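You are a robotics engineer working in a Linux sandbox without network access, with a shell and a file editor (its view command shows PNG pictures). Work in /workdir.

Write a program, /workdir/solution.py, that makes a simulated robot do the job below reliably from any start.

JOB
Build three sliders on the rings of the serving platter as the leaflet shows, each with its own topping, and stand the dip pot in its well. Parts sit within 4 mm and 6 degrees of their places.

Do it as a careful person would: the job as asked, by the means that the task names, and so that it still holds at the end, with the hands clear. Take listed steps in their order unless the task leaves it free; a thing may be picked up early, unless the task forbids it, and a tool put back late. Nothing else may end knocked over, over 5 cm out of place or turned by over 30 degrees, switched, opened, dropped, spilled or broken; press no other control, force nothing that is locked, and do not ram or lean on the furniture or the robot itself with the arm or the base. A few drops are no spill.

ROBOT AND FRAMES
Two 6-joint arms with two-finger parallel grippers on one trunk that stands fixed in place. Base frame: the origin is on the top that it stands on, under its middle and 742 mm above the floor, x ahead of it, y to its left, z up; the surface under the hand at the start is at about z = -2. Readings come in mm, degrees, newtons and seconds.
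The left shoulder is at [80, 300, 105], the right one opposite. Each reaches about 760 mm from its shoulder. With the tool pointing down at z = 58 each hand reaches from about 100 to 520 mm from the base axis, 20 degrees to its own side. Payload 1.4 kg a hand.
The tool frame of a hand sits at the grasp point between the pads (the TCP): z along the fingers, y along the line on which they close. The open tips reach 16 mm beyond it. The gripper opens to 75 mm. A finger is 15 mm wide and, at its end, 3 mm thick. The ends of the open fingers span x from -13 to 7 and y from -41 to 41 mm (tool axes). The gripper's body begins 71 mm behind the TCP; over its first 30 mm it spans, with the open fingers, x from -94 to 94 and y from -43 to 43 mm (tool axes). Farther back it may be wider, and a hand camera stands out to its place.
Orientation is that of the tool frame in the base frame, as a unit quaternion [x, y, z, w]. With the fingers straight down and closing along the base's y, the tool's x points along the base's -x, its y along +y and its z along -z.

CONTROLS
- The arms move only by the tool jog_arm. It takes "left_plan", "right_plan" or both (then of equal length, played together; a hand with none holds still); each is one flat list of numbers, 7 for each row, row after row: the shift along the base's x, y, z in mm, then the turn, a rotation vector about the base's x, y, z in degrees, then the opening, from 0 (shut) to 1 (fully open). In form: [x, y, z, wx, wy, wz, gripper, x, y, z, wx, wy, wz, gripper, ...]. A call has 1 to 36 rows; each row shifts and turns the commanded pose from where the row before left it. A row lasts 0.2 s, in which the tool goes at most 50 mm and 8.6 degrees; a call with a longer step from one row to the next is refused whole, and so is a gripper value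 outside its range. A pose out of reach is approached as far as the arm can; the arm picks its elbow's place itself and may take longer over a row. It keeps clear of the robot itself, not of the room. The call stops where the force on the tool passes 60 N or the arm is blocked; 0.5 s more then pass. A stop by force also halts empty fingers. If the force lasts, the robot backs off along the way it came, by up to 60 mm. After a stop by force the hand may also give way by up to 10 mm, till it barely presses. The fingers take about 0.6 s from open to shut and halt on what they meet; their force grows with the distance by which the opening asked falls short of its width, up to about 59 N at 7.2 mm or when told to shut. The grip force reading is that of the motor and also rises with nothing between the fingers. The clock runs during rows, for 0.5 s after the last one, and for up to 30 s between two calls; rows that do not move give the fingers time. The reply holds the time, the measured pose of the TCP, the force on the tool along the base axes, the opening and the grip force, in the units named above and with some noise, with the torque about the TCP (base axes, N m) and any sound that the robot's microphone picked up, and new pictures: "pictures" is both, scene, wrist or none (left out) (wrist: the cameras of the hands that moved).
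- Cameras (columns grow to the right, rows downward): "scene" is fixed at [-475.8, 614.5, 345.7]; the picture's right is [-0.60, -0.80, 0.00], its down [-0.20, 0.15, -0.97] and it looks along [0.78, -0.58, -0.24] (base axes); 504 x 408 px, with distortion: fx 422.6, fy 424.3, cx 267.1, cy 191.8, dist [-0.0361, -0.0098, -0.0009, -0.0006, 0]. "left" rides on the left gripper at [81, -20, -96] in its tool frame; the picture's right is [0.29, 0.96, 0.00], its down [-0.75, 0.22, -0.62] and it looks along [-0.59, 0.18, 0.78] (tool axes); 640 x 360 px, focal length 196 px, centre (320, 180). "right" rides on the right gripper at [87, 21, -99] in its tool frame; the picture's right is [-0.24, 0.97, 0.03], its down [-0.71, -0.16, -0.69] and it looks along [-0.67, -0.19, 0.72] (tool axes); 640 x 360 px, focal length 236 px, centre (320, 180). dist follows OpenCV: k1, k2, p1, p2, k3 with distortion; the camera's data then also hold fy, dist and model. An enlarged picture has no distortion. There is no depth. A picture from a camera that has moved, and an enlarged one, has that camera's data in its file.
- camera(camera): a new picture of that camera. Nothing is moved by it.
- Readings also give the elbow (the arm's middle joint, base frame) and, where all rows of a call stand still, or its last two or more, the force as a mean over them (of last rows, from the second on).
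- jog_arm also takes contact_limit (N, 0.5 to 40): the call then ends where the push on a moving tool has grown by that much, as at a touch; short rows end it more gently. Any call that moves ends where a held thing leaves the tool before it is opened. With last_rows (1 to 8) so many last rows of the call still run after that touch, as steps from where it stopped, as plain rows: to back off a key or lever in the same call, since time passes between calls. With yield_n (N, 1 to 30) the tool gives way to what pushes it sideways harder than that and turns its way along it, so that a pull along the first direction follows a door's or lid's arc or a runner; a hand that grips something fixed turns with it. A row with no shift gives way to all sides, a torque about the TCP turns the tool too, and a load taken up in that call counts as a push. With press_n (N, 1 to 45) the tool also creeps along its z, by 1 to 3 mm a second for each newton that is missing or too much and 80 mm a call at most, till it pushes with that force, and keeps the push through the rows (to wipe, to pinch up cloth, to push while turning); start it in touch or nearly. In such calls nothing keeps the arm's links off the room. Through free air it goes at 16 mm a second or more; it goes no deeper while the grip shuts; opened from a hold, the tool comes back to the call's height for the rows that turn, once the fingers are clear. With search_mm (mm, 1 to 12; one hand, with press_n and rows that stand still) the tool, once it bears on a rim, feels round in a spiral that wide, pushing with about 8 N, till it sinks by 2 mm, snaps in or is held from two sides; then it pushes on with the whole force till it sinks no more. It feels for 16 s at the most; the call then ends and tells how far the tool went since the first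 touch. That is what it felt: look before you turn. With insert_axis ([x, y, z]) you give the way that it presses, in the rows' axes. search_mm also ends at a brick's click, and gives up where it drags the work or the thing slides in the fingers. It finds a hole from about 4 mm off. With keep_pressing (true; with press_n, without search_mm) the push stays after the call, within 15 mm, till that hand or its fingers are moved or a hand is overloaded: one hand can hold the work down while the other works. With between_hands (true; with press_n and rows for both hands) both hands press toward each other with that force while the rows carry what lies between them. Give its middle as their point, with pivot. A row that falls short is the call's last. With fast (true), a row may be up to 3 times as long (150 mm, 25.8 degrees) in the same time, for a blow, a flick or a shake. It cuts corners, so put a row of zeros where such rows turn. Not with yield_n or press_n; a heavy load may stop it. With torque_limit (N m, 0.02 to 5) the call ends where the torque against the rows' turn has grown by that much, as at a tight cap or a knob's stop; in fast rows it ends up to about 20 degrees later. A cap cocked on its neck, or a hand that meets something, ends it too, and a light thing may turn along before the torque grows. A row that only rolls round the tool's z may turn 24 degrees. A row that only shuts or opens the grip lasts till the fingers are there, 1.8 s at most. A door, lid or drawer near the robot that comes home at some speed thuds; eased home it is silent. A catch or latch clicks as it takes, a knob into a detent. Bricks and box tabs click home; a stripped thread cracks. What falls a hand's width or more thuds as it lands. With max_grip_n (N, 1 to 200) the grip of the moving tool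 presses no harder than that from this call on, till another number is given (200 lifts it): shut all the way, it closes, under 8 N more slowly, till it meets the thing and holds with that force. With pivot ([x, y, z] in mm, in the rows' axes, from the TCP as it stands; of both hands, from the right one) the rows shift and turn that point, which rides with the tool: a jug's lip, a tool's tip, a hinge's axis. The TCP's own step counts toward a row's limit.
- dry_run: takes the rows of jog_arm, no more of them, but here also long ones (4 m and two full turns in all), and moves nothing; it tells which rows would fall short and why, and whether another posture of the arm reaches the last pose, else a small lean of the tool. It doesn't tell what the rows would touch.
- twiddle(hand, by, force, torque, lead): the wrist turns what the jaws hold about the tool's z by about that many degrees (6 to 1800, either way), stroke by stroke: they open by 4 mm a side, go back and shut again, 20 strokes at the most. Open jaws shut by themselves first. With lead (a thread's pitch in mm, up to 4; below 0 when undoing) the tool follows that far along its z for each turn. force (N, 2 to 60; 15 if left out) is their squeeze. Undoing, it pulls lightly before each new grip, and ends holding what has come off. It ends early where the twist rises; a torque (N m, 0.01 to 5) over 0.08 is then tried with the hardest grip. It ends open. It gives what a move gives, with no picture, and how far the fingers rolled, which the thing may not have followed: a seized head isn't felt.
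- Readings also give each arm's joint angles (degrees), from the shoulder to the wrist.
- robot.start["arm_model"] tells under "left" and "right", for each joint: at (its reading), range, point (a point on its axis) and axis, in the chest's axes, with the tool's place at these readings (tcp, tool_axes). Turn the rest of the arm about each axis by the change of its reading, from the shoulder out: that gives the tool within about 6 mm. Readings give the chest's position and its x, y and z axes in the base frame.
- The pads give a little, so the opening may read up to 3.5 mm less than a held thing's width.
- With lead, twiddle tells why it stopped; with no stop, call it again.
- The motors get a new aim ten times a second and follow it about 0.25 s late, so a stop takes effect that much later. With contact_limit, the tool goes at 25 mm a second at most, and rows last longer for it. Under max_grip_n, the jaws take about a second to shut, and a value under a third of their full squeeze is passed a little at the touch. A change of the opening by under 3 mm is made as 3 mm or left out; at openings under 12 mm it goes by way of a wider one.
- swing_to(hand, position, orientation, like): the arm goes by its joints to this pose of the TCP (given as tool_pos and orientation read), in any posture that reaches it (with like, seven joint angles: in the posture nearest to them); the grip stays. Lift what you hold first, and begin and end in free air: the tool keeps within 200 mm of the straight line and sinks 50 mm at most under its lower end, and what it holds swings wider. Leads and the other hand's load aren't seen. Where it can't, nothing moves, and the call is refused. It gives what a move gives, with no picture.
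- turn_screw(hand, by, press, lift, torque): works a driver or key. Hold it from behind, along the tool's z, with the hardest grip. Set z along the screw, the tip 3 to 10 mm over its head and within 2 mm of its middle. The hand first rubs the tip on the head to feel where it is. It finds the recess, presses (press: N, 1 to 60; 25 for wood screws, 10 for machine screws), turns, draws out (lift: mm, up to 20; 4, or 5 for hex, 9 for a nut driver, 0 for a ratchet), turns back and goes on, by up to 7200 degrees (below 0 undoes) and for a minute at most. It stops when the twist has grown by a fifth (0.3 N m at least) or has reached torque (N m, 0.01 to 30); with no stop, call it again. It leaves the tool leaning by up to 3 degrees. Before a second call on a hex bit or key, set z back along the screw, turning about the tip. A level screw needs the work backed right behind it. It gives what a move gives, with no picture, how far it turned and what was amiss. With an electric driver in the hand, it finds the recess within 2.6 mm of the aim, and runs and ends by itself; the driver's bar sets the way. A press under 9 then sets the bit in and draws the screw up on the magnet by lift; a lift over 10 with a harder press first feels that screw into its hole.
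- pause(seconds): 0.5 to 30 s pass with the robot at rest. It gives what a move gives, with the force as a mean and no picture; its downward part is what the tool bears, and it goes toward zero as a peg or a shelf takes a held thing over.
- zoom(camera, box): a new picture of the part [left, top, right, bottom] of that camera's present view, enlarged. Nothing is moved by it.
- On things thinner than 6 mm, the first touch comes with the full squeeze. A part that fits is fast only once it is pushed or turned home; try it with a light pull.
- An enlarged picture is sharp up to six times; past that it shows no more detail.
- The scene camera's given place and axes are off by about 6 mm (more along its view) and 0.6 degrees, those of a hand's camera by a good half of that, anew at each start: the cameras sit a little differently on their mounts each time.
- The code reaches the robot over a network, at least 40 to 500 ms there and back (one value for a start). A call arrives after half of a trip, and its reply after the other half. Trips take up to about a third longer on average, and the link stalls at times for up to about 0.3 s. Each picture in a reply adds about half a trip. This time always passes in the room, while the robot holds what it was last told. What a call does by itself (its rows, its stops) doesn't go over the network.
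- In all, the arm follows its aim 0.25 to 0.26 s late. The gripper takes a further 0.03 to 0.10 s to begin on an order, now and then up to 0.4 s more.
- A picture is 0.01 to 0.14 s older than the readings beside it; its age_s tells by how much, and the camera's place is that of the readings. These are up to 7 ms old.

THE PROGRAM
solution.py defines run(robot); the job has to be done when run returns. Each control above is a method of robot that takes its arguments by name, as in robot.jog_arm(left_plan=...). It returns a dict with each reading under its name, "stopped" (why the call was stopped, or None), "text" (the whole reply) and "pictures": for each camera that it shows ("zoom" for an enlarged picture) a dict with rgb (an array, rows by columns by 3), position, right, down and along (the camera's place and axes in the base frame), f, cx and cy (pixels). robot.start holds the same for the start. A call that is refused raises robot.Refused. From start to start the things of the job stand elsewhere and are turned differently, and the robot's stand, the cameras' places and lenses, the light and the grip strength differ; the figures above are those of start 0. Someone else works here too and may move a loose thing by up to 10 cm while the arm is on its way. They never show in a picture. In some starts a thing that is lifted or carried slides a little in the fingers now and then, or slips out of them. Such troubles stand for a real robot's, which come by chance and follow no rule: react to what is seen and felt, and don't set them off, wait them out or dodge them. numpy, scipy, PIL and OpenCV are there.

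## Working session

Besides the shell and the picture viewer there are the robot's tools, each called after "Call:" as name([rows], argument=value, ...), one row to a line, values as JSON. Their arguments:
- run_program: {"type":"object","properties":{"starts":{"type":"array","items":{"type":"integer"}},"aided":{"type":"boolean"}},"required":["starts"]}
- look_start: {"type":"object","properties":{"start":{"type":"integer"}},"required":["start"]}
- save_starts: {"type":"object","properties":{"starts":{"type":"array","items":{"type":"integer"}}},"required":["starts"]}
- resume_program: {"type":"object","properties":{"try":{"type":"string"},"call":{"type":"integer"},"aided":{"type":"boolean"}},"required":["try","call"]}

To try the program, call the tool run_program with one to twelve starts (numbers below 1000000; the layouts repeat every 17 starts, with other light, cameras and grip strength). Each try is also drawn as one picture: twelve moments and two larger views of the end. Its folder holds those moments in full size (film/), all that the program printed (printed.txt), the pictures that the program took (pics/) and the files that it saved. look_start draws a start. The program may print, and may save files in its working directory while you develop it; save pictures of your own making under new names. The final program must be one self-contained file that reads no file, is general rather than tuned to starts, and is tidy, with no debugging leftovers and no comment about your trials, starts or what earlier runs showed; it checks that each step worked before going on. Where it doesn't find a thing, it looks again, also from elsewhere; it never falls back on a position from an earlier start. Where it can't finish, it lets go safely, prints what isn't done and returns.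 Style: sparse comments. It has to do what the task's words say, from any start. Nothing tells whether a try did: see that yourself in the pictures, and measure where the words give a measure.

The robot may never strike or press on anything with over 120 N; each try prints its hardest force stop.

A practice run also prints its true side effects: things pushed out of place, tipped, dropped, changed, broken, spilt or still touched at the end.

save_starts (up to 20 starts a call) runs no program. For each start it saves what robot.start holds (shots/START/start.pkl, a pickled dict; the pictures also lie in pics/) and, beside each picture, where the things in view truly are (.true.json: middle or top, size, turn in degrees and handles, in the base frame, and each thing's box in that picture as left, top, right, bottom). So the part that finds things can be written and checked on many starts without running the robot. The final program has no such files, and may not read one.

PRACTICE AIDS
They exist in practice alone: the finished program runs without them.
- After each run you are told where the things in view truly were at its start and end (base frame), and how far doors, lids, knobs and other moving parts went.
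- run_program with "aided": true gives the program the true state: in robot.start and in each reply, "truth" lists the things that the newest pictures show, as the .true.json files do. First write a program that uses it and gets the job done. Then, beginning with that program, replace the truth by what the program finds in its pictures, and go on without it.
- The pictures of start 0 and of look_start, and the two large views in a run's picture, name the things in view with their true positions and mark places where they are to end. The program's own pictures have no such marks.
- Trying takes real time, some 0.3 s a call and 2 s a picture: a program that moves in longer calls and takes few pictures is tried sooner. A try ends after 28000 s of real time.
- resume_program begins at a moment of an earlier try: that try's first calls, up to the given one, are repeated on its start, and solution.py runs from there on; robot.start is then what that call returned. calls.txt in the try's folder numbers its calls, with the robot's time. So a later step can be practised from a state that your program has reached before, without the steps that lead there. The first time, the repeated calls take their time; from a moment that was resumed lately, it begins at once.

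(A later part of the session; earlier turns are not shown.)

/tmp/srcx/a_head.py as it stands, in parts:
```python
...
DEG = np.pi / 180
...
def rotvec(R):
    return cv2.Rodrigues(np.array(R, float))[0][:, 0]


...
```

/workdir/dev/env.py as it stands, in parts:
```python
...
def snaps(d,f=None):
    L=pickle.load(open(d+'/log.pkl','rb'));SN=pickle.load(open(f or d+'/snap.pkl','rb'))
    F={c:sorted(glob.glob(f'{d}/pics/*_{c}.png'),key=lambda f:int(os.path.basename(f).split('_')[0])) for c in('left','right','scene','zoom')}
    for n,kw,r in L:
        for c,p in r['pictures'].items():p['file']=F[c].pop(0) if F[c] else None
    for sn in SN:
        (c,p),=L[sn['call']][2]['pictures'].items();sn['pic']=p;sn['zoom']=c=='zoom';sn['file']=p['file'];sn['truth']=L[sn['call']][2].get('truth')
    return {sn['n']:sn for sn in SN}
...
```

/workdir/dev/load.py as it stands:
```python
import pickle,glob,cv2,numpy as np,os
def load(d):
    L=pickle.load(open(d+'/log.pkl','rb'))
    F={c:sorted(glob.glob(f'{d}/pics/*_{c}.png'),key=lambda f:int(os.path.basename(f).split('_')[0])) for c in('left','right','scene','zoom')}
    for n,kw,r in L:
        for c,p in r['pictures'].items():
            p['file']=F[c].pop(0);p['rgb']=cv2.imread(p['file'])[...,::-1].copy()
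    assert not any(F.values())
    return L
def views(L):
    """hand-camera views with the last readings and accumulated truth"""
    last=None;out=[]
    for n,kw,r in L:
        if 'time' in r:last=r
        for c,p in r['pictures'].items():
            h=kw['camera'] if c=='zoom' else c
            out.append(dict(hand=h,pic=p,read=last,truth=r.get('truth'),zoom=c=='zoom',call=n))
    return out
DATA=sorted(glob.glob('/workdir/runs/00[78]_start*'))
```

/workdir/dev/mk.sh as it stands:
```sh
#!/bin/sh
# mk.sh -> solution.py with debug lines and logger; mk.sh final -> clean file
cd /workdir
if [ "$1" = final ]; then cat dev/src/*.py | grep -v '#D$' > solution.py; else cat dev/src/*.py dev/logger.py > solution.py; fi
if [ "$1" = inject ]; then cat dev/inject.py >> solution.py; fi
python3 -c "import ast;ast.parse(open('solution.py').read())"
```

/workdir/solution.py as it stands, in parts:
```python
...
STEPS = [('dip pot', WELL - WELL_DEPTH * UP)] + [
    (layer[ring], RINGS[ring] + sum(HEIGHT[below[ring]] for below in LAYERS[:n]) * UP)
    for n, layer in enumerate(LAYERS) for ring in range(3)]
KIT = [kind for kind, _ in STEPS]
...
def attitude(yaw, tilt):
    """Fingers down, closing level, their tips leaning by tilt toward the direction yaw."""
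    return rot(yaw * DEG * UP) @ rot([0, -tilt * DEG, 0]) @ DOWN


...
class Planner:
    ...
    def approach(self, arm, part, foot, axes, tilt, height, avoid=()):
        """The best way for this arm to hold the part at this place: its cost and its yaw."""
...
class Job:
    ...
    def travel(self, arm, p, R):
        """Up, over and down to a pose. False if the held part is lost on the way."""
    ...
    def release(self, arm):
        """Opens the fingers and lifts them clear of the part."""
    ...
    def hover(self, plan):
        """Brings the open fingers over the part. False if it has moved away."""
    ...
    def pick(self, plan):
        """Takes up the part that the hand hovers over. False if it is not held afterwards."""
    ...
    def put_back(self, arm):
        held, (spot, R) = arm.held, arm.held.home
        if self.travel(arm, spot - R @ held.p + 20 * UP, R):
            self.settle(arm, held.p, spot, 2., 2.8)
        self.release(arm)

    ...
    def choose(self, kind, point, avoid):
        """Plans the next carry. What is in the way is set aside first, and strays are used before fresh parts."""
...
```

```bash
cd /workdir && cat dev/src/d_scene.py
```

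```text
class Thing:
    """A part, by the middle of its foot, or the platter. Its height is rest @ (table, tray floor, size)."""

    def __init__(self, kind, p, R, rest):
        self.kind, self.p, self.R, self.rest = kind, p, R, rest


ON_TABLE, ON_TRAY = np.array([1., 0., 0.]), np.array([1., 1., 0.])


def on_platter(height=0.):
    return np.array([1., 0., BOARD_HEIGHT + height])


class Scene:
    """What the cameras have seen, and the estimate that explains it best."""

    # Table height, tray floor, common size; then for each kind its own size and the bias of its edges in pixels.
    USUAL = np.r_[-4, TRAY_FLOOR, 1, np.zeros(2 * len(KINDS))]
    SPREAD = np.r_[8, 0.3, 0.06, [0.01, 0.3] * len(KINDS)]

    def __init__(self, arms):
        self.arms, self.views, self.parts, self.platter, self.rims = arms, [], [], None, []
        self.common = self.USUAL.copy()

    @property
    def size(self):
        return self.common[2]

    def level(self, rest):
        return rest @ self.common[:3]

    def spot(self, point):
        return self.platter.p + self.size * self.platter.R @ point

    def local(self, p):
        return (p - self.platter.p) @ self.platter.R / self.size

    def top(self, part):
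        return (part.p + self.size * CLOUD[part.kind] @ part.R.T)[:, 2].max()

    def covered(self, part):
        return any(apart(other.p, part.p) < 25 and other.p[2] > part.p[2] + 4 for other in self.parts)

    def add(self, arm, picture):
        view = View(picture)
        R = view.R @ arm.eye_axes.T
        view.q = arm.joints(view.p - R @ arm.stated_eye, R)[0]
        view.arm, view.width, view.slack, view.seen = arm, arm.width, np.zeros(6), {}
        if arm.last_view:
            view.slack, view.seen, arm.last_view.seen = arm.last_view.slack, arm.last_view.seen, {}
        self.aim(view)
        self.mask(view)
        self.views.append(view)
        arm.last_view = view
        return view

    @staticmethod
    def aim(view):
        view.hand_p, view.hand_R, by_errors = view.arm.locate(view.q, view.slack)
        view.p, view.R = view.hand_p + view.hand_R @ view.arm.eye, view.hand_R @ view.arm.eye_axes
        return by_errors

    def mask(self, view):
        view.cover[:] = 0
        order = sorted(self.parts, key=lambda t: t.p[2] - apart(t.p, view.p))
        view.rank = {part: i + 1 for i, part in enumerate(order)}
        for part in order:
            view.hide(part.p + self.size * CLOUD[part.kind] @ part.R.T, view.rank[part])
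        held = view.arm.held
        if held:
            view.hide(view.hand_p + (held.p + self.size * CLOUD[held.part.kind] @ held.R.T) @ view.hand_R.T, 200)
        for sections in (finger(view.width, -1), finger(view.width, 1)):
            for pair in zip(sections, sections[1:]):
                view.hide(view.hand_p + np.vstack(pair) @ view.hand_R.T, 255)

    @staticmethod
    def sighting(view, found):
        """A fit in the camera's frame, with the errors that averaging over edge points does not remove."""
        d = (found.p - view.p) @ view.R
        information = twice(view.R.T) @ found.information @ twice(view.R)
        if found.kind == 'platter':
            noise, depth = np.diag([0.1] * 3 + [0.002] * 3) ** 2, 0.002
        else:
            noise = np.diag([0.25 + 0.3 * norm(d) / view.f] * 3 + [0.03] * 3) ** 2
            depth = 0.02 if found.resting else 0.008
            axis = found.R[:, 2] @ view.R
            noise[3:, 3:] += 100 * np.outer(axis, axis)
        noise[:3, :3] += depth ** 2 * np.outer(d, d)
        return SimpleNamespace(kind=found.kind, d=d / found.size, R=view.R.T @ found.R, shown=found.shown, f=view.f,
                               weight=solve(np.eye(6) + information @ noise, information),
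                               trust=200 if found.kind == 'platter' and found.match > 0.85 else 20)

    def sighted(self, view, sighting):
        """The pose that one sighting gives, and how the common values scale its distance."""
        factor = np.zeros(len(self.common))
        factor[2] = 1
        if sighting.kind in KINDS:
            i = 3 + 2 * KINDS.index(sighting.kind)
            factor[i:i + 2] = 1, sighting.d[2] / sighting.f / RADIUS[sighting.kind]
        scale = factor @ self.common
        return view.p + scale * view.R @ sighting.d, view.R @ sighting.R, factor / scale

    def adjust(self, rounds=2):
        """Robust least squares over the common values, the arms' errors, the things and each view's slack."""
        views = [view for view in self.views if view.seen]
        things = list(dict.fromkeys(thing for view in views for thing in view.seen))
        ends = np.cumsum([0, len(self.common)] + [len(Arm.SPREAD)] * 2 + [6] * len(things))
        index = {key: slice(a, b) for key, a, b in zip([self, *self.arms, *things], ends, ends[1:])}
        n, stiff = ends[-1], np.repeat([0.5, 0.2 * DEG], 3) ** -2
        for _ in range(rounds):
            H, b, slacks = np.zeros((n, n)), np.zeros(n), []
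            prior = np.r_[self.SPREAD, Arm.SPREAD, Arm.SPREAD] ** -2
            H[np.diag_indices(n)] = np.r_[prior, np.tile([1e-4] * 3 + [1.] * 3, len(things))]
            b[:len(prior)] = -prior * np.concatenate([self.common - self.USUAL] + [a.errors for a in self.arms])
            for thing in things:
                if thing.rest is not None:
                    i = index[thing].start
                    columns = [0, 1, 2, i + 2, i + 3, i + 4]
                    J = np.hstack([np.outer([-1, 0, 0], thing.rest), np.eye(3)])
                    w = np.array([0.15, 0.001, 0.001]) ** -2
                    H[np.ix_(columns, columns)] += J.T * w @ J
                    b[columns] -= J.T * w @ [thing.p[2] - self.level(thing.rest), -thing.R[1, 2], thing.R[0, 2]]
            for view in views:
                by_errors = self.aim(view)
                columns = np.r_[(index[self], index[view.arm], *(index[thing] for thing in view.seen))]
                m, own, axes = len(columns), np.eye(6 * len(view.seen)), twice(view.R)
                rows, weighted, misses = [], [], []
                for k, (thing, sighting) in enumerate(view.seen.items()):
                    p, R, scaling = self.sighted(view, sighting)
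                    turn = rotvec(R @ thing.R.T) if thing.kind == 'platter' else skew(thing.R[:, 2]) @ R[:, 2]
                    miss, by_hand = np.concatenate([p - thing.p, turn]), lever(thing.p - view.hand_p)
                    rows.append(np.hstack([np.outer([*thing.p - view.p, 0, 0, 0], scaling), by_hand @ by_errors,
                                           -own[6 * k:6 * k + 6], by_hand]))
                    weight = axes @ sighting.weight @ axes.T
                    weighted.append(weight @ rows[-1] / (1 + miss @ weight @ miss / sighting.trust))
                    misses.append(miss)
                A, c = np.vstack(rows).T @ np.vstack(weighted), -np.concatenate(misses) @ np.vstack(weighted)
                slack = solve(A[m:, m:] + np.diag(stiff), np.column_stack([A[m:, :m], c[m:] - stiff * view.slack]))
                H[np.ix_(columns, columns)] += A[:m, :m] - A[:m, m:] @ slack[:, :m]
                b[columns] += c[:m] - A[:m, m:] @ slack[:, m]
                slacks.append((columns, slack))
            x = solve(H, b)
            self.common += x[index[self]]
            for arm in self.arms:
                arm.errors += x[index[arm]]
            for thing in things:
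                thing.p, thing.R = thing.p + x[index[thing]][:3], rot(x[index[thing]][3:]) @ thing.R
            for view, (columns, slack) in zip(views, slacks):
                view.slack = view.slack + slack[:, -1] - slack[:, :-1] @ x[columns]
        for view in self.views:
            self.aim(view)

    def detect(self, view, kinds, z, tilt=3., expected=()):
        """Things of these kinds that stand at about height z: the best fit and the likeness to each kind."""
        centre = view.p + view.R[:, 2] * 150
        spots = list(circles(view, z + 14, centre, 300, np.arange(21, 39, 1.5), 0.42)[:20])
        if 'dip pot' in kinds:
            spots += list(circles(view, z + 35, centre, 300, np.arange(20, 30, 1.5), 0.42)[:20])
        detections = []
        for spot in spots:
            fits, scores = {}, {}
            for kind in [kind for kind in kinds if WAIST[kind] > spot[2] - z - 15]:
                foot = z + (BOARD_HEIGHT - TRAY_FLOOR) * (kind == 'ring')
                p = view.p + (spot - view.p) * (view.p[2] - foot - WAIST[kind]) / (view.p[2] - spot[2])
                guess = SimpleNamespace(kind=kind, p=np.r_[p[:2], foot], R=np.eye(3), size=self.size, match=1)
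                if likeness(view, guess) > 0.01:
                    found = fit(view, kind, guess.p, guess.R, self.size, 12., tilt)
                    if found and found.shown > 0.55 and abs(found.p[2] - foot) < 0.15 * norm(p - view.p):
                        fits[kind], scores[kind] = found, likeness(view, found)
            if scores and max(scores.values()) > 0.25:
                best = max(scores, key=lambda kind: scores[kind] * (1.3 if kind in expected else 1))
                detections.append((fits[best], scores))
        detections.sort(key=lambda d: -max(d[1].values()) * d[0].match)
        return [d for i, d in enumerate(detections) if all(apart(d[0].p, e[0].p) > 35 for e in detections[:i])]

    def take_stock(self):
        """Builds the map from all views so far. Gives the names of what is still missing."""
        self.parts, self.platter, entries = [], None, []
        for view in self.views:
            self.mask(view)
            if not hasattr(view, 'detections'):
                view.detections = [(self.sighting(view, found), scores)
                                   for found, scores in self.detect(view, KINDS + ['ring'], self.level(ON_TRAY))]
            entries += [(view, *detection) for detection in view.detections]
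        entries.sort(key=lambda e: norm(e[1].d) / max(e[2].values()))
        for gate in (0, 18, 25, 30, 30):
            votes = {}
            for view in self.views:
                view.seen = {}
            for view, sighting, scores in entries:
                rest = on_platter() if sighting.kind == 'ring' else ON_TRAY
                ray = view.R @ sighting.d
                p = view.p + ray * ((self.level(rest) - view.p[2]) / ray[2] if gate else self.size)
                thing = min(votes, key=lambda t: apart(t.p, p), default=None)
                if thing is None or apart(thing.p, p) >= gate:
                    thing = Thing(sighting.kind, p, np.eye(3), rest)
                    votes[thing] = dict.fromkeys(KINDS + ['ring'], 0.)
                if thing.kind == sighting.kind:
                    view.seen[thing] = sighting
                for kind, score in scores.items():
                    votes[thing][kind] += score ** 2 * min(1, (260 / norm(sighting.d)) ** 2)
            self.adjust(5)
        self.votes = votes  #D
        rings = [t for t in votes if max(votes[t], key=votes[t].get) == 'ring']
        self.platter = self.find_platter([ring.p for ring in rings], self.views)
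        others = [t for t in votes if t not in rings and (self.platter is None or self.outside(t.p) > 0)]
        others.sort(key=lambda t: -max(votes[t].values()))
        others = [t for i, t in enumerate(others) if all(apart(t.p, stronger.p) > 45 for stronger in others[:i])]
        table = np.array([[votes[t][kind] for kind in KIT] for t in others]).reshape(-1, len(KIT))
        missing = list(KIT)
        for i, j in zip(*linear_sum_assignment(table, maximize=True)):
            if table[i, j] > max(0.6, 0.4 * table[i].max()):
                self.parts.append(Thing(KIT[j], others[i].p, np.eye(3), ON_TRAY))
                missing.remove(KIT[j])
        for _ in range(2):
            for view in self.views:
                self.mask(view)
                view.seen = {}
                self.track(view, self.landmarks())
            self.adjust(4)
        return missing + ['platter'] * (self.platter is None)

    def find_platter(self, rings, views):
        guesses = []
        for (a, b), (i, j) in product(combinations(rings, 2), product(range(3), repeat=2)):
            if i != j and abs(apart(a, b) / apart(RINGS[i], RINGS[j]) / self.size - 1) < 0.1:
                d = (b - a) * np.sign(j - i)
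                R = rot(np.arctan2(d[1], d[0]) * UP)
                p = (a + b - self.size * R @ (RINGS[i] + RINGS[j])) / 2
                if all(apart(p, guess.p) > 20 for guess in guesses):
                    guesses.append(Thing('platter', np.r_[p[:2], self.level(on_platter())], R, on_platter()))
        evidence = {}
        for guess in guesses:
            fits = [fit(view, 'platter', guess.p, guess.R, self.size, 8.) for view in views]
            if any(found and found.match > 0.65 and found.shown > 0.4 for found in fits):
                evidence[guess] = sum(found.evidence for found in fits if found)
        print('platter evidence', np.round(sorted(evidence.values())))  #D
        return max(evidence, key=evidence.get, default=None)

    def find_trays(self):
        """Fits a rim round the parts on either side of the platter."""
        for side in (-1, 1):
            anchors = {part: part.p for part in self.parts if side * (part.p[1] - self.platter.p[1]) > 0}
            if not anchors:
                continue
            P = np.array(list(anchors.values()))
            middle, t = np.r_[P.mean(0)[:2], self.common[0] + TRAY_RIM - 1], np.arange(-260, 261, 2.)
            X = middle + np.stack(np.broadcast_arrays(t[None], t[:, None], 0), -1)
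            edges, total = 0, 1e-3
            for view in self.views:
                u = view.project(X)
                weight = view.sees(u, 0) * ((X - view.p) @ view.R[:, 2] > 50) * (250 / norm(X - view.p, axis=2)) ** 4
                edges, total = edges + directions(view.sample(u), 0.03) @ [1, 1j] * weight, total + weight
            best = 0, None
            for angle in np.arange(180) * DEG:
                R, aligned = rot(angle * UP), np.real(edges / total * np.exp(-2j * angle))
                turned = cv2.warpAffine(aligned, cv2.getRotationMatrix2D((130, 130), angle / DEG, 1), aligned.shape)
                low, high = ((P - middle) @ R).min(0) - 20, ((P - middle) @ R).max(0) + 20
                lines = [gaussian_filter1d(image[(t > low[k]) & (t < high[k])].mean(0), 1.5)
                         for k, image in ((1, turned), (0, -turned.T))]
                for half in np.outer(np.arange(0.88, 1.1, 0.01), TRAY):
                    scores = np.array([np.interp([t - h, t + h], t, line).sum(0) * (t - h < a) * (t + h > b)
                                       for line, h, a, b in zip(lines, half, low, high)])
                    if scores.max(1).sum() > best[0]:
                        best = scores.max(1).sum(), (middle + R[:, :2] @ t[scores.argmax(1)], R, half)
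            print('tray', round(best[0], 2), best[1][0], best[1][2] * 2, rotvec(best[1][1])[2] / DEG)  #D
            if best[0] > 1.5:
                self.rims.append((anchors, *best[1]))

    def trays(self):
        """Middle, axes and half size of each tray. They follow their parts as the map is refined."""
        for anchors, middle, R, half in self.rims:
            yield middle + np.median([part.p - p for part, p in anchors.items()], 0), R, half

    def track(self, view, things):
        """Fits things of the map in a view. Gives those that should be in plain sight and are not."""
        absent = []
        for thing in things:
            distance, rank = norm(thing.p - view.p), view.rank.get(thing, 0)
            view.seen.pop(thing, None)
            if distance > 400:
                continue
            stacked = thing.kind not in ('platter', 'dip pot') and thing.rest is not None and thing.rest[2] > 0
            if stacked or thing.rest is ON_TRAY or thing is self.platter:
                found = fit(view, thing.kind, thing.p, thing.R, self.size, 8., 0.3 if stacked else 1.5, rank, stacked)
            else:
                found = fit_leaning(view, thing.kind, thing.p, thing.R, self.size, rank)
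            if found and (found.shown > 0.45 or thing is self.platter):
                if confirmed(view, found, rank):
                    view.seen[thing] = self.sighting(view, found)
                elif distance < 280 and (found.match < 0.4 if thing is self.platter else found.shown > 0.6):
                    absent.append(thing)
        return absent

    def landmarks(self):
        """What is followed from view to view. Layers of a stack look too much alike from the side."""
        parts = [part for part in self.parts if part.rest is ON_TRAY and not self.covered(part)]
        return parts + [self.platter] * bool(self.platter)

    def forget(self, thing):
        """The thing has moved: its earlier sightings go on serving the arms' calibration only."""
        former = copy(thing)
        for view in self.views:
            if thing in view.seen:
                view.seen[former] = view.seen.pop(thing)
        return former

    def missing(self):
        kinds = list(KIT)
        for part in self.parts + [arm.held.part for arm in self.arms if arm.held]:
            kinds.remove(OVERTURNED.get(part.kind, part.kind))
        return kinds

    def update(self, view, things):
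        """Takes a new view in, following things that have shifted. Gives those that are gone."""
        absent = self.track(view, things)
        self.adjust()
        for thing in [thing for thing in things if thing in view.seen and view.seen[thing].shown > 0.6]:
            p = self.sighted(view, view.seen[thing])[0]
            distance = norm(p - view.p)
            if norm(np.cross(p - thing.p, p - view.p)) > (1 + distance / 100) * distance:
                print('   shifted', thing.kind, p - thing.p, round(distance))  #D
                sighting = view.seen.pop(thing)
                if distance < 260:
                    self.forget(thing)
                    view.seen[thing], thing.p = sighting, p
                self.adjust()
        view.arm.slack = view.slack
        return absent

    def drift(self, view, bun):
        """How far a stack has slid, from the near side of its bottom bun. None if that is not seen."""
        for reach in (4., 8.):
            found = fit(view, 'stack', bun.p, bun.R, self.size, reach, 0.3, resting=True)
            if found and found.match > 0.55 and abs(found.p[2] - bun.p[2]) < 7:
                ray = found.p + HEIGHT[bun.kind] / 2 * UP - view.p
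                ray[:2] *= 1 - 0.9 * RADIUS[bun.kind] / norm(ray[:2])
                return found.p - bun.p - ray * (found.p - bun.p)[2] / ray[2]
        return None

    def outside(self, X):
        """How far points are outside the platter's footprint."""
        return self.size * (abs(self.local(X)) - BOARD)[..., :2].max(-1)

    def find_rest(self, view, part):
        """Takes a stray part to lie flat on what is under it, unless the view fits clearly better with a lean."""
        on_tray = any((abs((part.p - middle) @ R) - half)[:2].max() < 0 for middle, R, half in self.trays())
        rest = on_platter() if self.outside(part.p) < 0 else ON_TRAY if on_tray else ON_TABLE
        if under := [HEIGHT[other.kind] for other in self.parts if other is not part and apart(other.p, part.p) < 22]:
            rest = rest + sum(under) * UP
        p, rank = np.r_[part.p[:2], self.level(rest)], view.rank[part]
        flat = fit(view, part.kind, p, np.eye(3), self.size, 14., 0.3, rank, True)
        free = fit_leaning(view, part.kind, part.p, part.R, self.size, rank)
        print('   rest', rest, flat and (round(flat.match, 2), flat.p - p), free and (round(free.match, 2), free.p - p, free.R[:2, 2] / DEG))  #D
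        if flat and free and flat.match > max(0.8, free.match - 0.08) and abs(flat.p[2] - p[2]) < 3.5:
            self.forget(part)
            part.p, part.R, part.rest = flat.p, np.eye(3), rest

    def explained(self, view, found, scores):
        """Whether a fit is only a known part mistaken for another, or lies where it would be hidden."""
        middle = found.p + HEIGHT[found.kind] / 2 * found.R[:, 2]
        for part in self.parts:
            top = self.top(part)
            heights = np.array([(part.p[2] + top) / 2, top, middle[2]])
            misses = apart(view.p + np.outer(heights - view.p[2], middle - view.p) / (middle[2] - view.p[2]), part.p)
            mistaken = misses[0] < 14 and scores.get(part.kind, 0) >= scores[found.kind]
            if mistaken or (middle[2] < top + 2 and any(misses < [22, 22, 35])):
                return True
        floor = on_platter() if self.outside(found.p) < -15 else ON_TABLE
        return found.p[2] < self.level(floor) - 11

    def discover(self, view, kinds):
        """A part of one of these kinds that is not on the map, at whatever height it lies."""
        best, part = 0.6, None
        highest = max([self.top(p) for p in self.parts if p.kind != 'dip pot'] + [self.level(on_platter())])
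        for z in np.arange(self.level(ON_TRAY), highest + 10, 16):
            for found, scores in self.detect(view, list(dict.fromkeys(KINDS + kinds)), z, 10., kinds):
                score = scores[found.kind] * (0.5 + found.match / 2) * (found.kind in kinds)
                if score > best and found.p[2] < highest + 15 and not self.explained(view, found, scores):
                    best, part = score, Thing(found.kind, found.p, found.R, None)
        return part
```

```bash
cd /workdir && cat > dev/inject2.py <<'EOF'

# ---- development: wedge a part on purpose (INJECT) ----
_rng, _serve, _todo = np.random.default_rng(), Job.serve, {'top bun', 'onion'}
def _drop(self, step):
    scene = self.scene
    plan = self.choose(KIT[step], STEPS[step][1], [])
    if not (self.hover(plan) and self.pick(plan)): return
    arm, held = plan.arm, plan.arm.held
    local = np.array([49 + _rng.uniform(-6, 6), -9 + _rng.uniform(-8, 4), 50.])
    spot = scene.spot(local)
    yaw = self.planner.approach(arm, plan.part, spot, np.eye(3), plan.tilt, spot[2] + 14)[1]
    print('PLAN INJECT drop', KIT[step], local, yaw)
    if yaw is None: return self.put_back(arm)
    R = attitude(yaw, plan.tilt)
    self.travel(arm, spot - R @ held.p, R)
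    self.release(arm)
def _serve2(self, step):
    if KIT[step] in _todo:
        _todo.remove(KIT[step]); _drop(self, step)
    return _serve(self, step)
Job.serve = _serve2
EOF
sh dev/mk.sh && cat dev/inject2.py >> solution.py && echo ok
```

```text
ok
```

Call:
run_program(starts=[480,482,489,485], aided=true)

```text
start 480: the program ran to its end; ended at 1330 s after 850 calls; force stops 0; side effects: sb heel0 broken; picture: runs/050_start480/film.png
truly, at the start (base frame, mm): serving platter middle [303.0, 52.0, 8.0], turned 85.0 degrees; bottom bun middle [316.0, 468.0, 11.0], turned -94.0 degrees; fried patty middle [398.0, 478.0, 10.0], turned -90.0 degrees; tomato slice middle [283.0, 313.0, 8.0], turned -115.0 degrees; sesame top bun middle [386.0, -179.0, 17.0], turned -92.0 degrees; bottom bun middle [295.0, 385.0, 11.0], turned -111.0 degrees; fried patty middle [398.0, 398.0, 10.0], turned -40.0 degrees; onion slice middle [290.0, -327.0, 8.0], turned -42.0 degrees; sesame top bun middle [377.0, -252.0, 17.0], turned -86.0 degrees; bottom bun middle [285.0, -253.0, 11.0], turned 175.0 degrees; fried patty middle [398.0, 318.0, 10.0], turned 10.0 degrees; pineapple slice middle [295.0, -167.0, 8.0], turned 8.0 degrees; sesame top bun middle [364.0, -332.0, 17.0], turned 117.0 degrees; dip pot middle [480.0, 321.0, 21.0], turned 145.0 degrees; cream tray middle [378.0, -250.0, 5.0], turned -92.0 degrees; white tray middle [383.0, 398.0, 5.0], turned -90.0 degrees
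truly, at the end (base frame, mm): serving platter middle [303.0, 52.0, 8.0], turned 85.0 degrees; bottom bun middle [372.0, 133.0, 21.0], turned -143.0 degrees; fried patty middle [268.0, 169.0, 24.0], turned 107.0 degrees; tomato slice middle [325.0, -47.0, 51.0], turned 146.0 degrees; sesame top bun middle [481.0, 320.0, 17.0], turned -12.0 degrees; bottom bun middle [340.0, 46.0, 25.0], turned -175.0 degrees; fried patty middle [324.0, -47.0, 39.0], turned -99.0 degrees; onion slice middle [339.0, 46.0, 51.0], turned 12.0 degrees; sesame top bun middle [377.0, -252.0, 17.0], turned -86.0 degrees; bottom bun middle [324.0, -47.0, 25.0], turned -154.0 degrees; fried patty middle [339.0, 47.0, 40.0], turned -27.0 degrees; pineapple slice middle [253.0, -9.0, 22.0], turned -17.0 degrees; sesame top bun middle [364.0, -332.0, 17.0], turned 117.0 degrees; dip pot middle [263.0, 104.0, 29.0], turned 67.0 degrees; white tray middle [383.0, 398.0, 5.0], turned -90.0 degrees; cream tray middle [378.0, -250.0, 5.0], turned -92.0 degrees
Stopped: there is no way to carry the bottom bun to its place. Not in place: bottom bun, patty, onion, pineapple, top bu

start 482: the program ran to its end; ended at 625 s after 498 calls; force stops 0; side effects: sb heel0 broken; picture: runs/050_start482/film.png
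truly, at the start (base frame, mm): serving platter middle [242.0, 42.0, 5.0], turned -8.0 degrees; bottom bun middle [249.0, 431.0, 8.0], turned 130.0 degrees; fried patty middle [361.0, 443.0, 7.0], turned -88.0 degrees; tomato slice middle [284.0, 350.0, 5.0], turned -59.0 degrees; sesame top bun middle [448.0, 296.0, 14.0], turned 179.0 degrees; bottom bun middle [307.0, -324.0, 8.0], turned 99.0 degrees; fried patty middle [365.0, 361.0, 7.0], turned -38.0 degrees; onion slice middle [307.0, -398.0, 5.0], turned -47.0 degrees; sesame top bun middle [410.0, -330.0, 14.0], turned -55.0 degrees; bottom bun middle [255.0, 278.0, 8.0], turned -147.0 degrees; fried patty middle [368.0, 278.0, 7.0], turned 12.0 degrees; pineapple slice middle [328.0, -235.0, 6.0], turned 3.0 degrees; sesame top bun middle [402.0, -419.0, 14.0], turned 159.0 degrees; dip pot middle [422.0, -256.0, 18.0], turned 32.0 degrees; cream tray middle [405.0, -328.0, 2.0], turned -97.0 degrees; white tray middle [350.0, 360.0, 2.0], turned -88.0 degrees
truly, at the end (base frame, mm): serving platter middle [242.0, 42.0, 5.0], turned -8.0 degrees; bottom bun middle [135.0, 100.0, 22.0], turned 59.0 degrees; fried patty middle [223.0, 91.0, 21.0], turned 165.0 degrees; tomato slice middle [140.0, 23.0, 49.0], turned -130.0 degrees; sesame top bun middle [448.0, 296.0, 14.0], turned 179.0 degrees; bottom bun middle [140.0, 23.0, 22.0], turned 170.0 degrees; fried patty middle [140.0, 24.0, 37.0], turned -86.0 degrees; onion slice middle [287.0, 21.0, 19.0], turned 49.0 degrees; sesame top bun middle [410.0, -330.0, 14.0], turned -55.0 degrees; bottom bun middle [254.0, 277.0, 8.0], turned -88.0 degrees; fried patty middle [308.0, -325.0, 7.0], turned -152.0 degrees; pineapple slice middle [328.0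, -235.0, 6.0], turned 3.0 degrees; sesame top bun middle [402.0, -419.0, 14.0], turned 159.0 degrees; dip pot middle [362.0, 71.0, 32.0], turned 99.0 degrees; white tray middle [350.0, 360.0, 2.0], turned -88.0 degrees; cream tray middle [405.0, -328.0, 2.0], turned -97.0 degrees
Stopped: there is no way to carry the dip pot to its place. Not in place: dip pot, bottom bun, bottom bun, patty, patty,

start 489: the program ran to its end; ended at 198 s after 126 calls; force stops 0; side effects: none; picture: runs/050_start489/film.png
truly, at the start (base frame, mm): serving platter middle [274.0, 179.0, 0.0], turned 171.0 degrees; bottom bun middle [255.0, -236.0, 3.0], turned -117.0 degrees; fried patty middle [442.0, 510.0, 2.0], turned -97.0 degrees; tomato slice middle [337.0, 532.0, 0.0], turned -7.0 degrees; sesame top bun middle [361.0, -152.0, 9.0], turned -139.0 degrees; bottom bun middle [322.0, 453.0, 3.0], turned 153.0 degrees; fried patty middle [433.0, 430.0, 2.0], turned -47.0 degrees; onion slice middle [244.0, -306.0, 0.0], turned -48.0 degrees; sesame top bun middle [376.0, -232.0, 9.0], turned 114.0 degrees; bottom bun middle [332.0, 355.0, 3.0], turned 67.0 degrees; fried patty middle [423.0, 350.0, 2.0], turned 3.0 degrees; pineapple slice middle [266.0, -147.0, 0.0], turned 2.0 degrees; sesame top bun middle [503.0, 346.0, 9.0], turned 105.0 degrees; dip pot middle [355.0, -303.0, 13.0], turned 34.0 degrees; cream tray middle [341.0, -238.0, -3.0], turned -98.0 degrees; white tray middle [419.0, 432.0, -3.0], turned -97.0 degrees
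truly, at the end (base frame, mm): serving platter middle [274.0, 179.0, 0.0], turned 171.0 degrees; bottom bun middle [255.0, -236.0, 3.0], turned -117.0 degrees; fried patty middle [442.0, 510.0, 2.0], turned -97.0 degrees; tomato slice middle [337.0, 532.0, 0.0], turned -7.0 degrees; sesame top bun middle [361.0, -152.0, 9.0], turned -139.0 degrees; bottom bun middle [322.0, 455.0, 3.0], turned 157.0 degrees; fried patty middle [433.0, 430.0, 2.0], turned -47.0 degrees; onion slice middle [244.0, -306.0, 0.0], turned -48.0 degrees; sesame top bun middle [376.0, -232.0, 9.0], turned 114.0 degrees; bottom bun middle [332.0, 355.0, 3.0], turned 67.0 degrees; fried patty middle [423.0, 350.0, 2.0], turned 3.0 degrees; pineapple slice middle [266.0, -147.0, 0.0], turned 2.0 degrees; sesame top bun middle [503.0, 346.0, 9.0], turned 105.0 degrees; dip pot middle [220.0, 143.0, 21.0], turned 107.0 degrees; cream tray middle [341.0, -238.0, -3.0], turned -98.0 degrees; white tray middle [419.0, 432.0, -3.0], turned -97.0 degrees
Stopped: the platter is not found again. Not in place: bottom bun, bottom bun, bottom bun, patty, patty, patty, tomato,

start 485: the program ran to its end; ended at 1544 s after 1026 calls; force stops 0; side effects: none; picture: runs/050_start485/film.png
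truly, at the start (base frame, mm): serving platter middle [312.0, -80.0, 1.0], turned -157.0 degrees; bottom bun middle [297.0, -393.0, 4.0], turned 36.0 degrees; fried patty middle [358.0, 329.0, 3.0], turned -87.0 degrees; tomato slice middle [241.0, 327.0, 1.0], turned 137.0 degrees; sesame top bun middle [384.0, -320.0, 10.0], turned -126.0 degrees; bottom bun middle [252.0, 244.0, 4.0], turned -12.0 degrees; fried patty middle [363.0, 247.0, 3.0], turned -37.0 degrees; onion slice middle [295.0, -475.0, 1.0], turned -41.0 degrees; sesame top bun middle [458.0, 211.0, 10.0], turned 150.0 degrees; bottom bun middle [271.0, 170.0, 4.0], turned -32.0 degrees; fried patty middle [368.0, 165.0, 3.0], turned 13.0 degrees; pineapple slice middle [298.0, -311.0, 1.0], turned 9.0 degrees; sesame top bun middle [399.0, -462.0, 10.0], turned 16.0 degrees; dip pot middle [410.0, -392.0, 14.0], turned 3.0 degrees; white tray middle [348.0, 246.0, -2.0], turned -87.0 degrees; cream tray middle [385.0, -395.0, -2.0], turned -91.0 degrees
truly, at the end (base frame, mm): serving platter middle [312.0, -80.0, 1.0], turned -157.0 degrees; bottom bun middle [390.0, -12.0, 18.0], turned 109.0 degrees; fried patty middle [299.0, -48.0, 33.0], turned -108.0 degrees; tomato slice middle [388.0, -11.0, 45.0], turned 44.0 degrees; sesame top bun middle [210.0, -89.0, 65.0], turned -82.0 degrees; bottom bun middle [300.0, -48.0, 18.0], turned -51.0 degrees; fried patty middle [209.0, -88.0, 33.0], turned -86.0 degrees; sesame top bun middle [298.0, -50.0, 64.0], turned 97.0 degrees; bottom bun middle [209.0, -88.0, 18.0], turned -70.0 degrees; fried patty middle [389.0, -11.0, 33.0], turned 3.0 degrees; pineapple slice middle [209.0, -88.0, 45.0], turned 68.0 degrees; sesame top bun middle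 [388.0, -12.0, 64.0], turned 64.0 degrees; dip pot middle [285.0, -139.0, 22.0], turned -16.0 degrees; napkin middle [331.0, 508.0, 17.0], its own corners [[365.0, 556.0, -7.0], [207.0, 517.0, 0.0], [367.0, 440.0, 28.0], [455.0, 471.0, -6.0]], 21% lying open; cream tray middle [385.0, -395.0, -2.0], turned -91.0 degrees; white tray middle [348.0, 246.0, -2.0], turned -87.0 degrees
The platter is complete.
```

```bash
cd /workdir && grep -v -E 'settle|travel' runs/050_start489/out.txt | cut -c1-220 | head -90
```

```text
      tip residual [ 0.1 -0.5 -0.1  0.5] [0.87, 0.89]
   tips left [ 0.7 -2.8 -0.4] 0.87
      tip residual [ 0.2  0.8 -0.2 -0.8] [0.92, 0.92]
   tips right [ 0.5 -0.2 -3.5] 0.92
platter evidence [ 559. 1302.]
stock [] [-6.2  3.8  1. ] 0.9906759368099208
tray 2.82 [ 323.4 -237.4    4.8] [312.  254.4   0. ] 172.0
tray 3.49 [431.9 435.7   4.8] [315.2 257.1   0. ] 174.0
PLAN dip pot [49. 45. -6.] right [ 345.5 -302.    -2.4] tilt 20 turn 0 cost 2.0 None
   look 15 ['top', 'top'] absent ['dip pot'] [-0.1 -0.1  0.1] 0.9928
   moved dip pot [ 346.5 -302.    -3.6] [ 415.6 -303.9   -4.1]
PLAN dip pot [49. 45. -6.] right [ 415.6 -303.9   -4.1] tilt 20 turn 0 cost 2.0 None
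   look 16 ['top'] absent [] [-0.2 -0.1  0. ] 0.9945
   inspect 17 dip pot True [ 0.4  0.1 -0.4] [-0.2 -0.1  0. ]
   inspect 18 dip pot True [ 0.1 -0.9  0.1] [-0.1  0.5 -0.1]
   inspect 19 dip pot True [ 0.  -0.4  0. ] [0.1 0.4 0. ]
   width dip pot -1.1
   held [ 6.   0.5 32.4] raw [-0.1 -0.  -0.1] along -0.1 [-0.   0.1  0. ] 50.6
   held [ 5.9  0.5 32.4] raw [ 0.2  0.  -0.2] along 0.0 [-0.   0.1  0. ] 50.6
   look 22 [] absent ['platter'] [0. 0. 0.] 0.9949
   look 23 [] absent ['platter'] [0. 0. 0.] 0.9949
platter evidence [197.]
   platter search [265.2 182.8  10. ] True
   look 24 ['pla'] absent [] [ 0.2 -0.3 -0.5] 0.9918
   held [ 6.   0.5 32.4] raw [ 0.1  0.  -0.3] along -0.1 [ 0.  0. -0.] 50.6
   look 26 ['bot', 'pla'] absent [] [ 0.2 -0.2 -0.3] 0.9916
   held [ 6.1  0.5 32.3] raw [-0.4 -0.2  0.9] along 0.3 [ 0.1  0.3 -0. ] 50.6
   look 28 ['pla'] absent [] [-0.8  0.7 -0. ] 0.9915
   inspect 29 dip pot True [ 0.9  0.8 -0. ] [-0.8  0.7  0. ]
   placed dip pot (array([-0.7, -1.1,  0. ]), array([0.2, 0.4]))
PLAN bottom bun [ 98. -32.   0.] left [337.7 456.3  -4.5] tilt 0 turn 0 cost 0.6 None
   look 30 ['bot', 'bot', 'pat', 'top', 'pat'] absent [] [-0.2  0.3 -0.1] 0.9915
   inspect 31 bottom bun True [ 0.1  0.1 -0.1] [-0.2  0.3 -0. ]
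   inspect 32 bottom bun True [-0.1  0.4 -0.2] [ 0.1 -0.4  0. ]
   inspect 33 bottom bun True [ 0.   0.2 -0.1] [ 0.  -0.1  0.1]
   width bottom bun -4.7
   held [-2.3 -0.5 19.5] raw [-1.   0.1  1.6] along -0.3 [0.1 0.  0. ] 52.8
   held [-2.6 -0.5 19.5] raw [-0.  0.  0.] along -0.0 [0.1 0.1 0. ] 52.5
   look 36 [] absent ['platter'] [0. 0. 0.] 0.992
   look 37 [] absent [] [0. 0. 0.] 0.992
   platter search [262.4 186.1   8.9] False
   look 38 ['bot'] absent ['platter'] [ 0.1 -0.2  0. ] 0.992
   platter search [262.4 186.1   9. ] False
   look 39 ['bot'] absent [] [-0.1 -0.   0. ] 0.992
   platter search [262.5 186.    9. ] False
   look 40 ['pat'] absent ['platter'] [ 0.1 -0.1  0.1] 0.9916
   platter search [262.4 185.9   9.1] False
   look 41 ['bot', 'pat'] absent ['platter'] [-0.1  0.2  0.2] 0.9916
   platter search [262.4 185.9   9.1] False
   look 42 [] absent [] [0. 0. 0.] 0.9916
   platter search [262.4 185.9   9.1] False
   look 43 [] absent [] [0. 0. 0.] 0.9916
   platter search [262.4 185.9   9.1] False
   look 44 ['bot', 'pat'] absent ['platter'] [ 0.1 -0.   0.1] 0.9916
   platter search [262.4 185.9   9.1] False
   look 45 [] absent ['platter'] [0. 0. 0.] 0.9916
   platter search [262.4 185.9   9.1] False
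   look 46 ['bot', 'pat', 'pat'] absent ['platter'] [ 0.1 -0.2  0. ] 0.9914
   platter search [262.3 185.9   9.1] False
   look 47 [] absent [] [0. 0. 0.] 0.9914
   platter search [262.3 185.9   9.1] False
   look 48 ['bot', 'tom'] absent ['platter'] [ 0.2 -0.  -0.1] 0.9916
   platter search [262.4 185.9   9. ] False
   look 49 ['pat'] absent ['platter'] [0.1 0.1 0.1] 0.9914
   platter search [262.3 185.9   9.1] False
   look 50 ['bot', 'pat', 'pat'] absent [] [ 0.1 -0.1 -0.1] 0.9914
   platter search [262.3 185.9   9.1] False
   look 51 ['bot', 'pat', 'pat', 'top'] absent ['platter'] [0.1 0.3 0.1] 0.9914
   platter search [262.3 185.8   9. ] False
   look 52 ['bot', 'pat', 'pat', 'tom', 'pat'] absent ['platter'] [ 0.1 -0.  -0.1] 0.9916
   platter search [262.3 185.8   9. ] False
   look 53 ['bot', 'pat', 'tom', 'top'] absent [] [ 0.2 -0.  -0.2] 0.992
   platter search [262.4 185.9   8.8] False
   look 54 [] absent [] [0. 0. 0.] 0.992
   platter search [262.4 185.9   8.8] False
   look 55 ['bot', 'pat', 'pat', 'tom', 'top'] absent [] [-0.  -0.4 -0.3] 0.9924
   platter search [262.5 186.1   8.8] False
Stopped: the platter is not found again. Not in place: bottom bun, bottom bun, bottom bun, patty, patty, patty, tomato, onion, pineapple, top bun, top bun, top bun
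```

```bash
cd /workdir && export OMP_NUM_THREADS=1 OPENBLAS_NUM_THREADS=1 && cat dev/env.py | head -80; cat dev/logger.py; cat dev/t87.py
```

```text
import sys,glob,time;sys.path.insert(0,'/workdir/dev')
from load import *; from mont import mont
for f in sorted(glob.glob('/workdir/dev/src/*.py')):exec(compile(open(f).read(),f,'exec'))
np.set_printoptions(precision=2,suppress=True,linewidth=200)
def dots(im,U,col,k=1,r=12):
    for u in U: cv2.circle(im,tuple(map(int,np.clip(((u+.5)*k-.5)*16,-1e6,1e6))),r,col,-1,cv2.LINE_AA,4)
def show(v,k=1,g=.7): return cv2.resize(np.uint8(255*(v.image[...,::-1]/255)**g),None,fx=k,fy=k,interpolation=cv2.INTER_CUBIC)
def drawfit(im,f,k=1):dots(im,f.points[f.on_edge],(0,255,0),k);dots(im,f.points[~f.on_edge],(0,0,255),k)
def label(im,u,t):cv2.putText(im,t,(int(u[0])-20,int(u[1])),0,.4,(255,255,0),1,cv2.LINE_AA)
def snaps(d,f=None):
    L=pickle.load(open(d+'/log.pkl','rb'));SN=pickle.load(open(f or d+'/snap.pkl','rb'))
    F={c:sorted(glob.glob(f'{d}/pics/*_{c}.png'),key=lambda f:int(os.path.basename(f).split('_')[0])) for c in('left','right','scene','zoom')}
    for n,kw,r in L:
        for c,p in r['pictures'].items():p['file']=F[c].pop(0) if F[c] else None
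    for sn in SN:
        (c,p),=L[sn['call']][2]['pictures'].items();sn['pic']=p;sn['zoom']=c=='zoom';sn['file']=p['file'];sn['truth']=L[sn['call']][2].get('truth')
    return {sn['n']:sn for sn in SN}
def restore(sn):
    v=View({**sn['pic'],'rgb':cv2.imread(sn['file'])[...,::-1]});S=Scene([]);S.common=sn['common']
    for k in('p','R','hand_p','hand_R','width'):setattr(v,k,sn[k])
    h=sn['held'];v.arm=SimpleNamespace(held=h and SimpleNamespace(part=Thing(h[0],None,None,None),p=h[1],R=h[2],size=h[3]))
    S.parts=[Thing(*t[:4]) for t in sn['parts']];S.platter=Thing('platter',*sn['platter'],on_platter());S.mask(v);return S,v
def overlay(sn,k=1):
    S,v=restore(sn);im=show(v,k);h=v.arm.held
    for kind,p,R,s,rank in [(t.kind,t.p,t.R,S.size,v.rank.get(t,0)) for t in S.parts+[S.platter] if t is S.platter or not S.covered(t)]+([(h.part.kind,v.hand_p+v.hand_R@h.p,v.hand_R@h.R,h.size,200)] if h else []):
        f=fit(v,kind,p,R,s,8.,1.5,rank)
        if f and norm(p-v.p)<400:
            drawfit(im,f,k);label(im,f.points.mean(0)*k,f'{kind[:3]} m{f.match:.2f} s{f.shown:.2f} L{likeness(v,f,rank):.2f}')
    label(im,(25,12),str(sn['n']));return im
def light(d):
    L=pickle.load(open(d+'/log.pkl','rb'))
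    for p in L[0][2]['pictures'].values():p['rgb']=np.zeros((2,2,3))
    return L


# ---- development logger ----
import pickle as _pk, traceback as _tb
_LOG = []
np.set_printoptions(precision=1, suppress=True, linewidth=200)
_run = run
class _Spy:
    def __init__(s, r):
        s._r = r; s.start = r.start; s.Refused = r.Refused; s._keep('start', {}, r.start)
    def _keep(s, n, kw, r):
        d = dict(r); d['pictures'] = {c: {a: b for a, b in p.items() if a != 'rgb'} for c, p in r.get('pictures', {}).items()}
        _LOG.append((n, kw, d))
    def __getattr__(s, n):
        f = getattr(s._r, n)
        def g(**kw):
            try: r = f(**kw)
            except s.Refused as e:
                _LOG.append((n, kw, {'refused': str(e), 'pictures': {}})); raise
            s._keep(n, kw, r); return r
        return g
_SNAP = []
_update = Scene.update
def _upd(self, view, things):
    pre = (view.p, view.R, [(t.kind, t.p, t.R) for t in self.parts])
    r = _update(self, view, things); h = view.arm.held
    _SNAP.append(dict(n=len(self.views), call=len(_LOG) - 1, arm=view.arm.name, p=view.p, R=view.R, hand_p=view.hand_p, hand_R=view.hand_R, width=view.width, common=self.common.copy(), pre=pre,
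        parts=[(t.kind, t.p, t.R, t.rest, t in view.seen) for t in self.parts], platter=(self.platter.p, self.platter.R), held=h and (h.part.kind, h.p, h.R, h.size)))
    return r
Scene.update = _upd
def run(robot):
    import contextlib
    with open('out.txt', 'w') as f, contextlib.redirect_stdout(f):
        try: _run(_Spy(robot))
        except Exception: print(_tb.format_exc())
    _pk.dump(_SNAP, open('snap.pkl', 'wb'))
    _pk.dump(_LOG, open('log.pkl', 'wb'))
    print([l for l in open('out.txt').read().split('\n') if l[:1] not in (' ', '')][-1][:120])
from env import *
SN=snaps(sys.argv[1]);ims=[cv2.resize(overlay(SN[int(n)]),(480,270),interpolation=cv2.INTER_AREA) for n in sys.argv[2:]]
ims+=[ims[0]*0]*(-len(ims)%3);cv2.imwrite('/workdir/dev/m1.png',np.vstack([np.hstack(ims[i:i+3]) for i in range(0,len(ims),3)]))
```

```bash
cd /workdir && export OMP_NUM_THREADS=1 OPENBLAS_NUM_THREADS=1 && python dev/t87.py runs/050_start489 22 23 24 36 38 41; cat > dev/t89.py <<'EOF'
from env import *
SN=snaps('/workdir/runs/050_start489')
for n in (15,22,23,24,26,28,30,36):
    print(n,SN[n]['arm'],SN[n]['platter'][0],rotvec(SN[n]['platter'][1])/DEG,SN[n]['p'])
EOF
python dev/t89.py; for d in runs/04[5-9]_* runs/050_*; do n=$(grep -c "absent \[.*platter" $d/out.txt); [ $n -gt 0 ] && echo $d $n; done
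```

```text
15 right [292.25 183.66  10.49] [ -0.01  -0.03 171.92] [ 225.1  -285.06  133.85]
22 right [292.73 183.44   9.74] [ -0.01  -0.03 171.92] [178.25  43.81 140.85]
23 right [265.18 182.8    9.95] [  0.01  -0.01 171.53] [176.35  44.64 197.27]
24 right [264.84 183.23   9.88] [  0.01  -0.01 171.49] [157.95  36.06 137.25]
26 right [262.21 186.17   9.8 ] [  0.01  -0.02 171.71] [156.5   43.22 116.04]
28 right [262.26 186.03   9.63] [  0.01  -0.02 171.7 ] [156.96  46.22 153.23]
30 left [262.45 185.97   9.33] [  0.01  -0.02 171.69] [278.19 397.38 147.81]
36 left [262.44 186.1    8.89] [  0.01  -0.02 171.7 ] [ 93.29 212.35 146.88]
runs/049_start370 2
runs/050_start489 13
```

View /workdir/dev/m1.png

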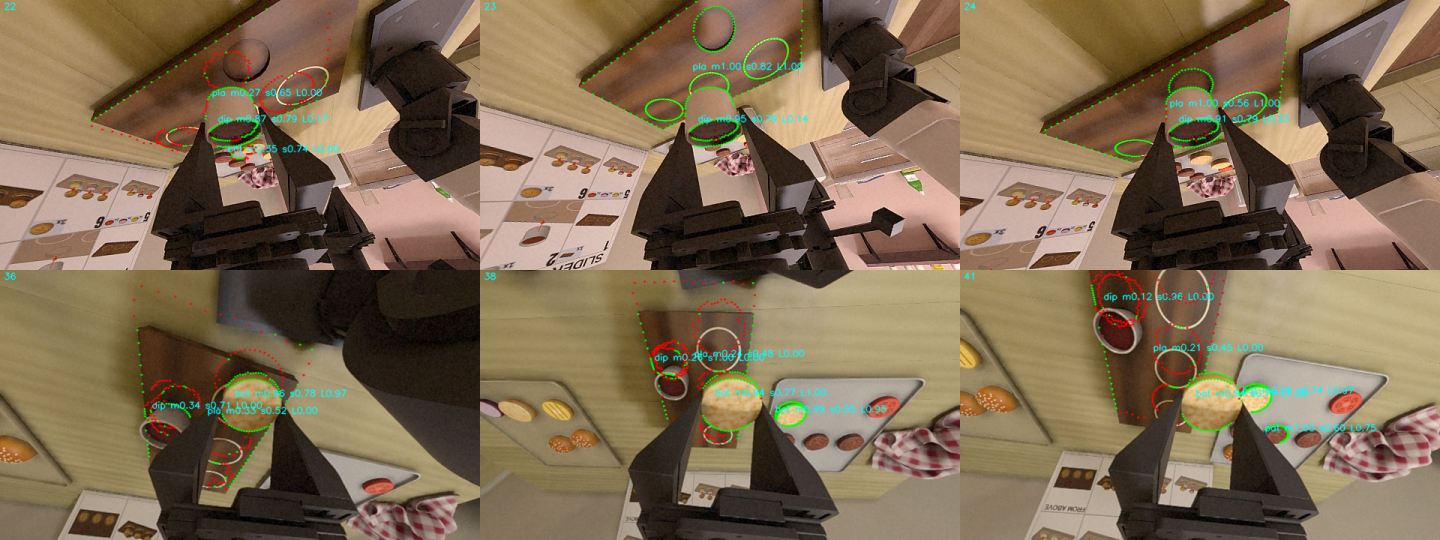

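```bash
cd /workdir && export OMP_NUM_THREADS=1 OPENBLAS_NUM_THREADS=1 && grep -c "shifted platter" runs/04[5-9]_*/out.txt runs/050_*/out.txt | grep -v ':0'; grep -h "shifted platter" runs/04[5-9]_*/out.txt runs/050_*/out.txt; cat dev/sv2.sh; cat dev/sv2.py 2>/dev/null; cat dev/load.py
```

```text
#!/bin/sh
cd /workdir; export OMP_NUM_THREADS=1 OPENBLAS_NUM_THREADS=1
ls -d runs/02[4-9]_* runs/03[0-6]_* runs/04[24]_* | xargs -P2 -n6 python3 dev/t81.py $1 | sort > $2
python3 - $2 <<'PY'
import numpy as np,sys
np.set_printoptions(precision=2,suppress=True,linewidth=200)
L=open(sys.argv[1]).read().strip().split('\n');print([l for l in L if 'FAIL' in l]);L=[l for l in L if 'FAIL' not in l]
x=np.array([[float(v) for v in l.split()[1:]] for l in L]);print(len(x),x.mean(0),x.std(0),abs(x).max(0),sep='\n')
for i in sorted(set(abs(x).argmax(0))):print(L[i])
PY
import pickle,glob,cv2,numpy as np,os
def load(d):
    L=pickle.load(open(d+'/log.pkl','rb'))
    F={c:sorted(glob.glob(f'{d}/pics/*_{c}.png'),key=lambda f:int(os.path.basename(f).split('_')[0])) for c in('left','right','scene','zoom')}
    for n,kw,r in L:
        for c,p in r['pictures'].items():
            p['file']=F[c].pop(0);p['rgb']=cv2.imread(p['file'])[...,::-1].copy()
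    assert not any(F.values())
    return L
def views(L):
    """hand-camera views with the last readings and accumulated truth"""
    last=None;out=[]
    for n,kw,r in L:
        if 'time' in r:last=r
        for c,p in r['pictures'].items():
            h=kw['camera'] if c=='zoom' else c
            out.append(dict(hand=h,pic=p,read=last,truth=r.get('truth'),zoom=c=='zoom',call=n))
    return out
DATA=sorted(glob.glob('/workdir/runs/00[78]_start*'))
```

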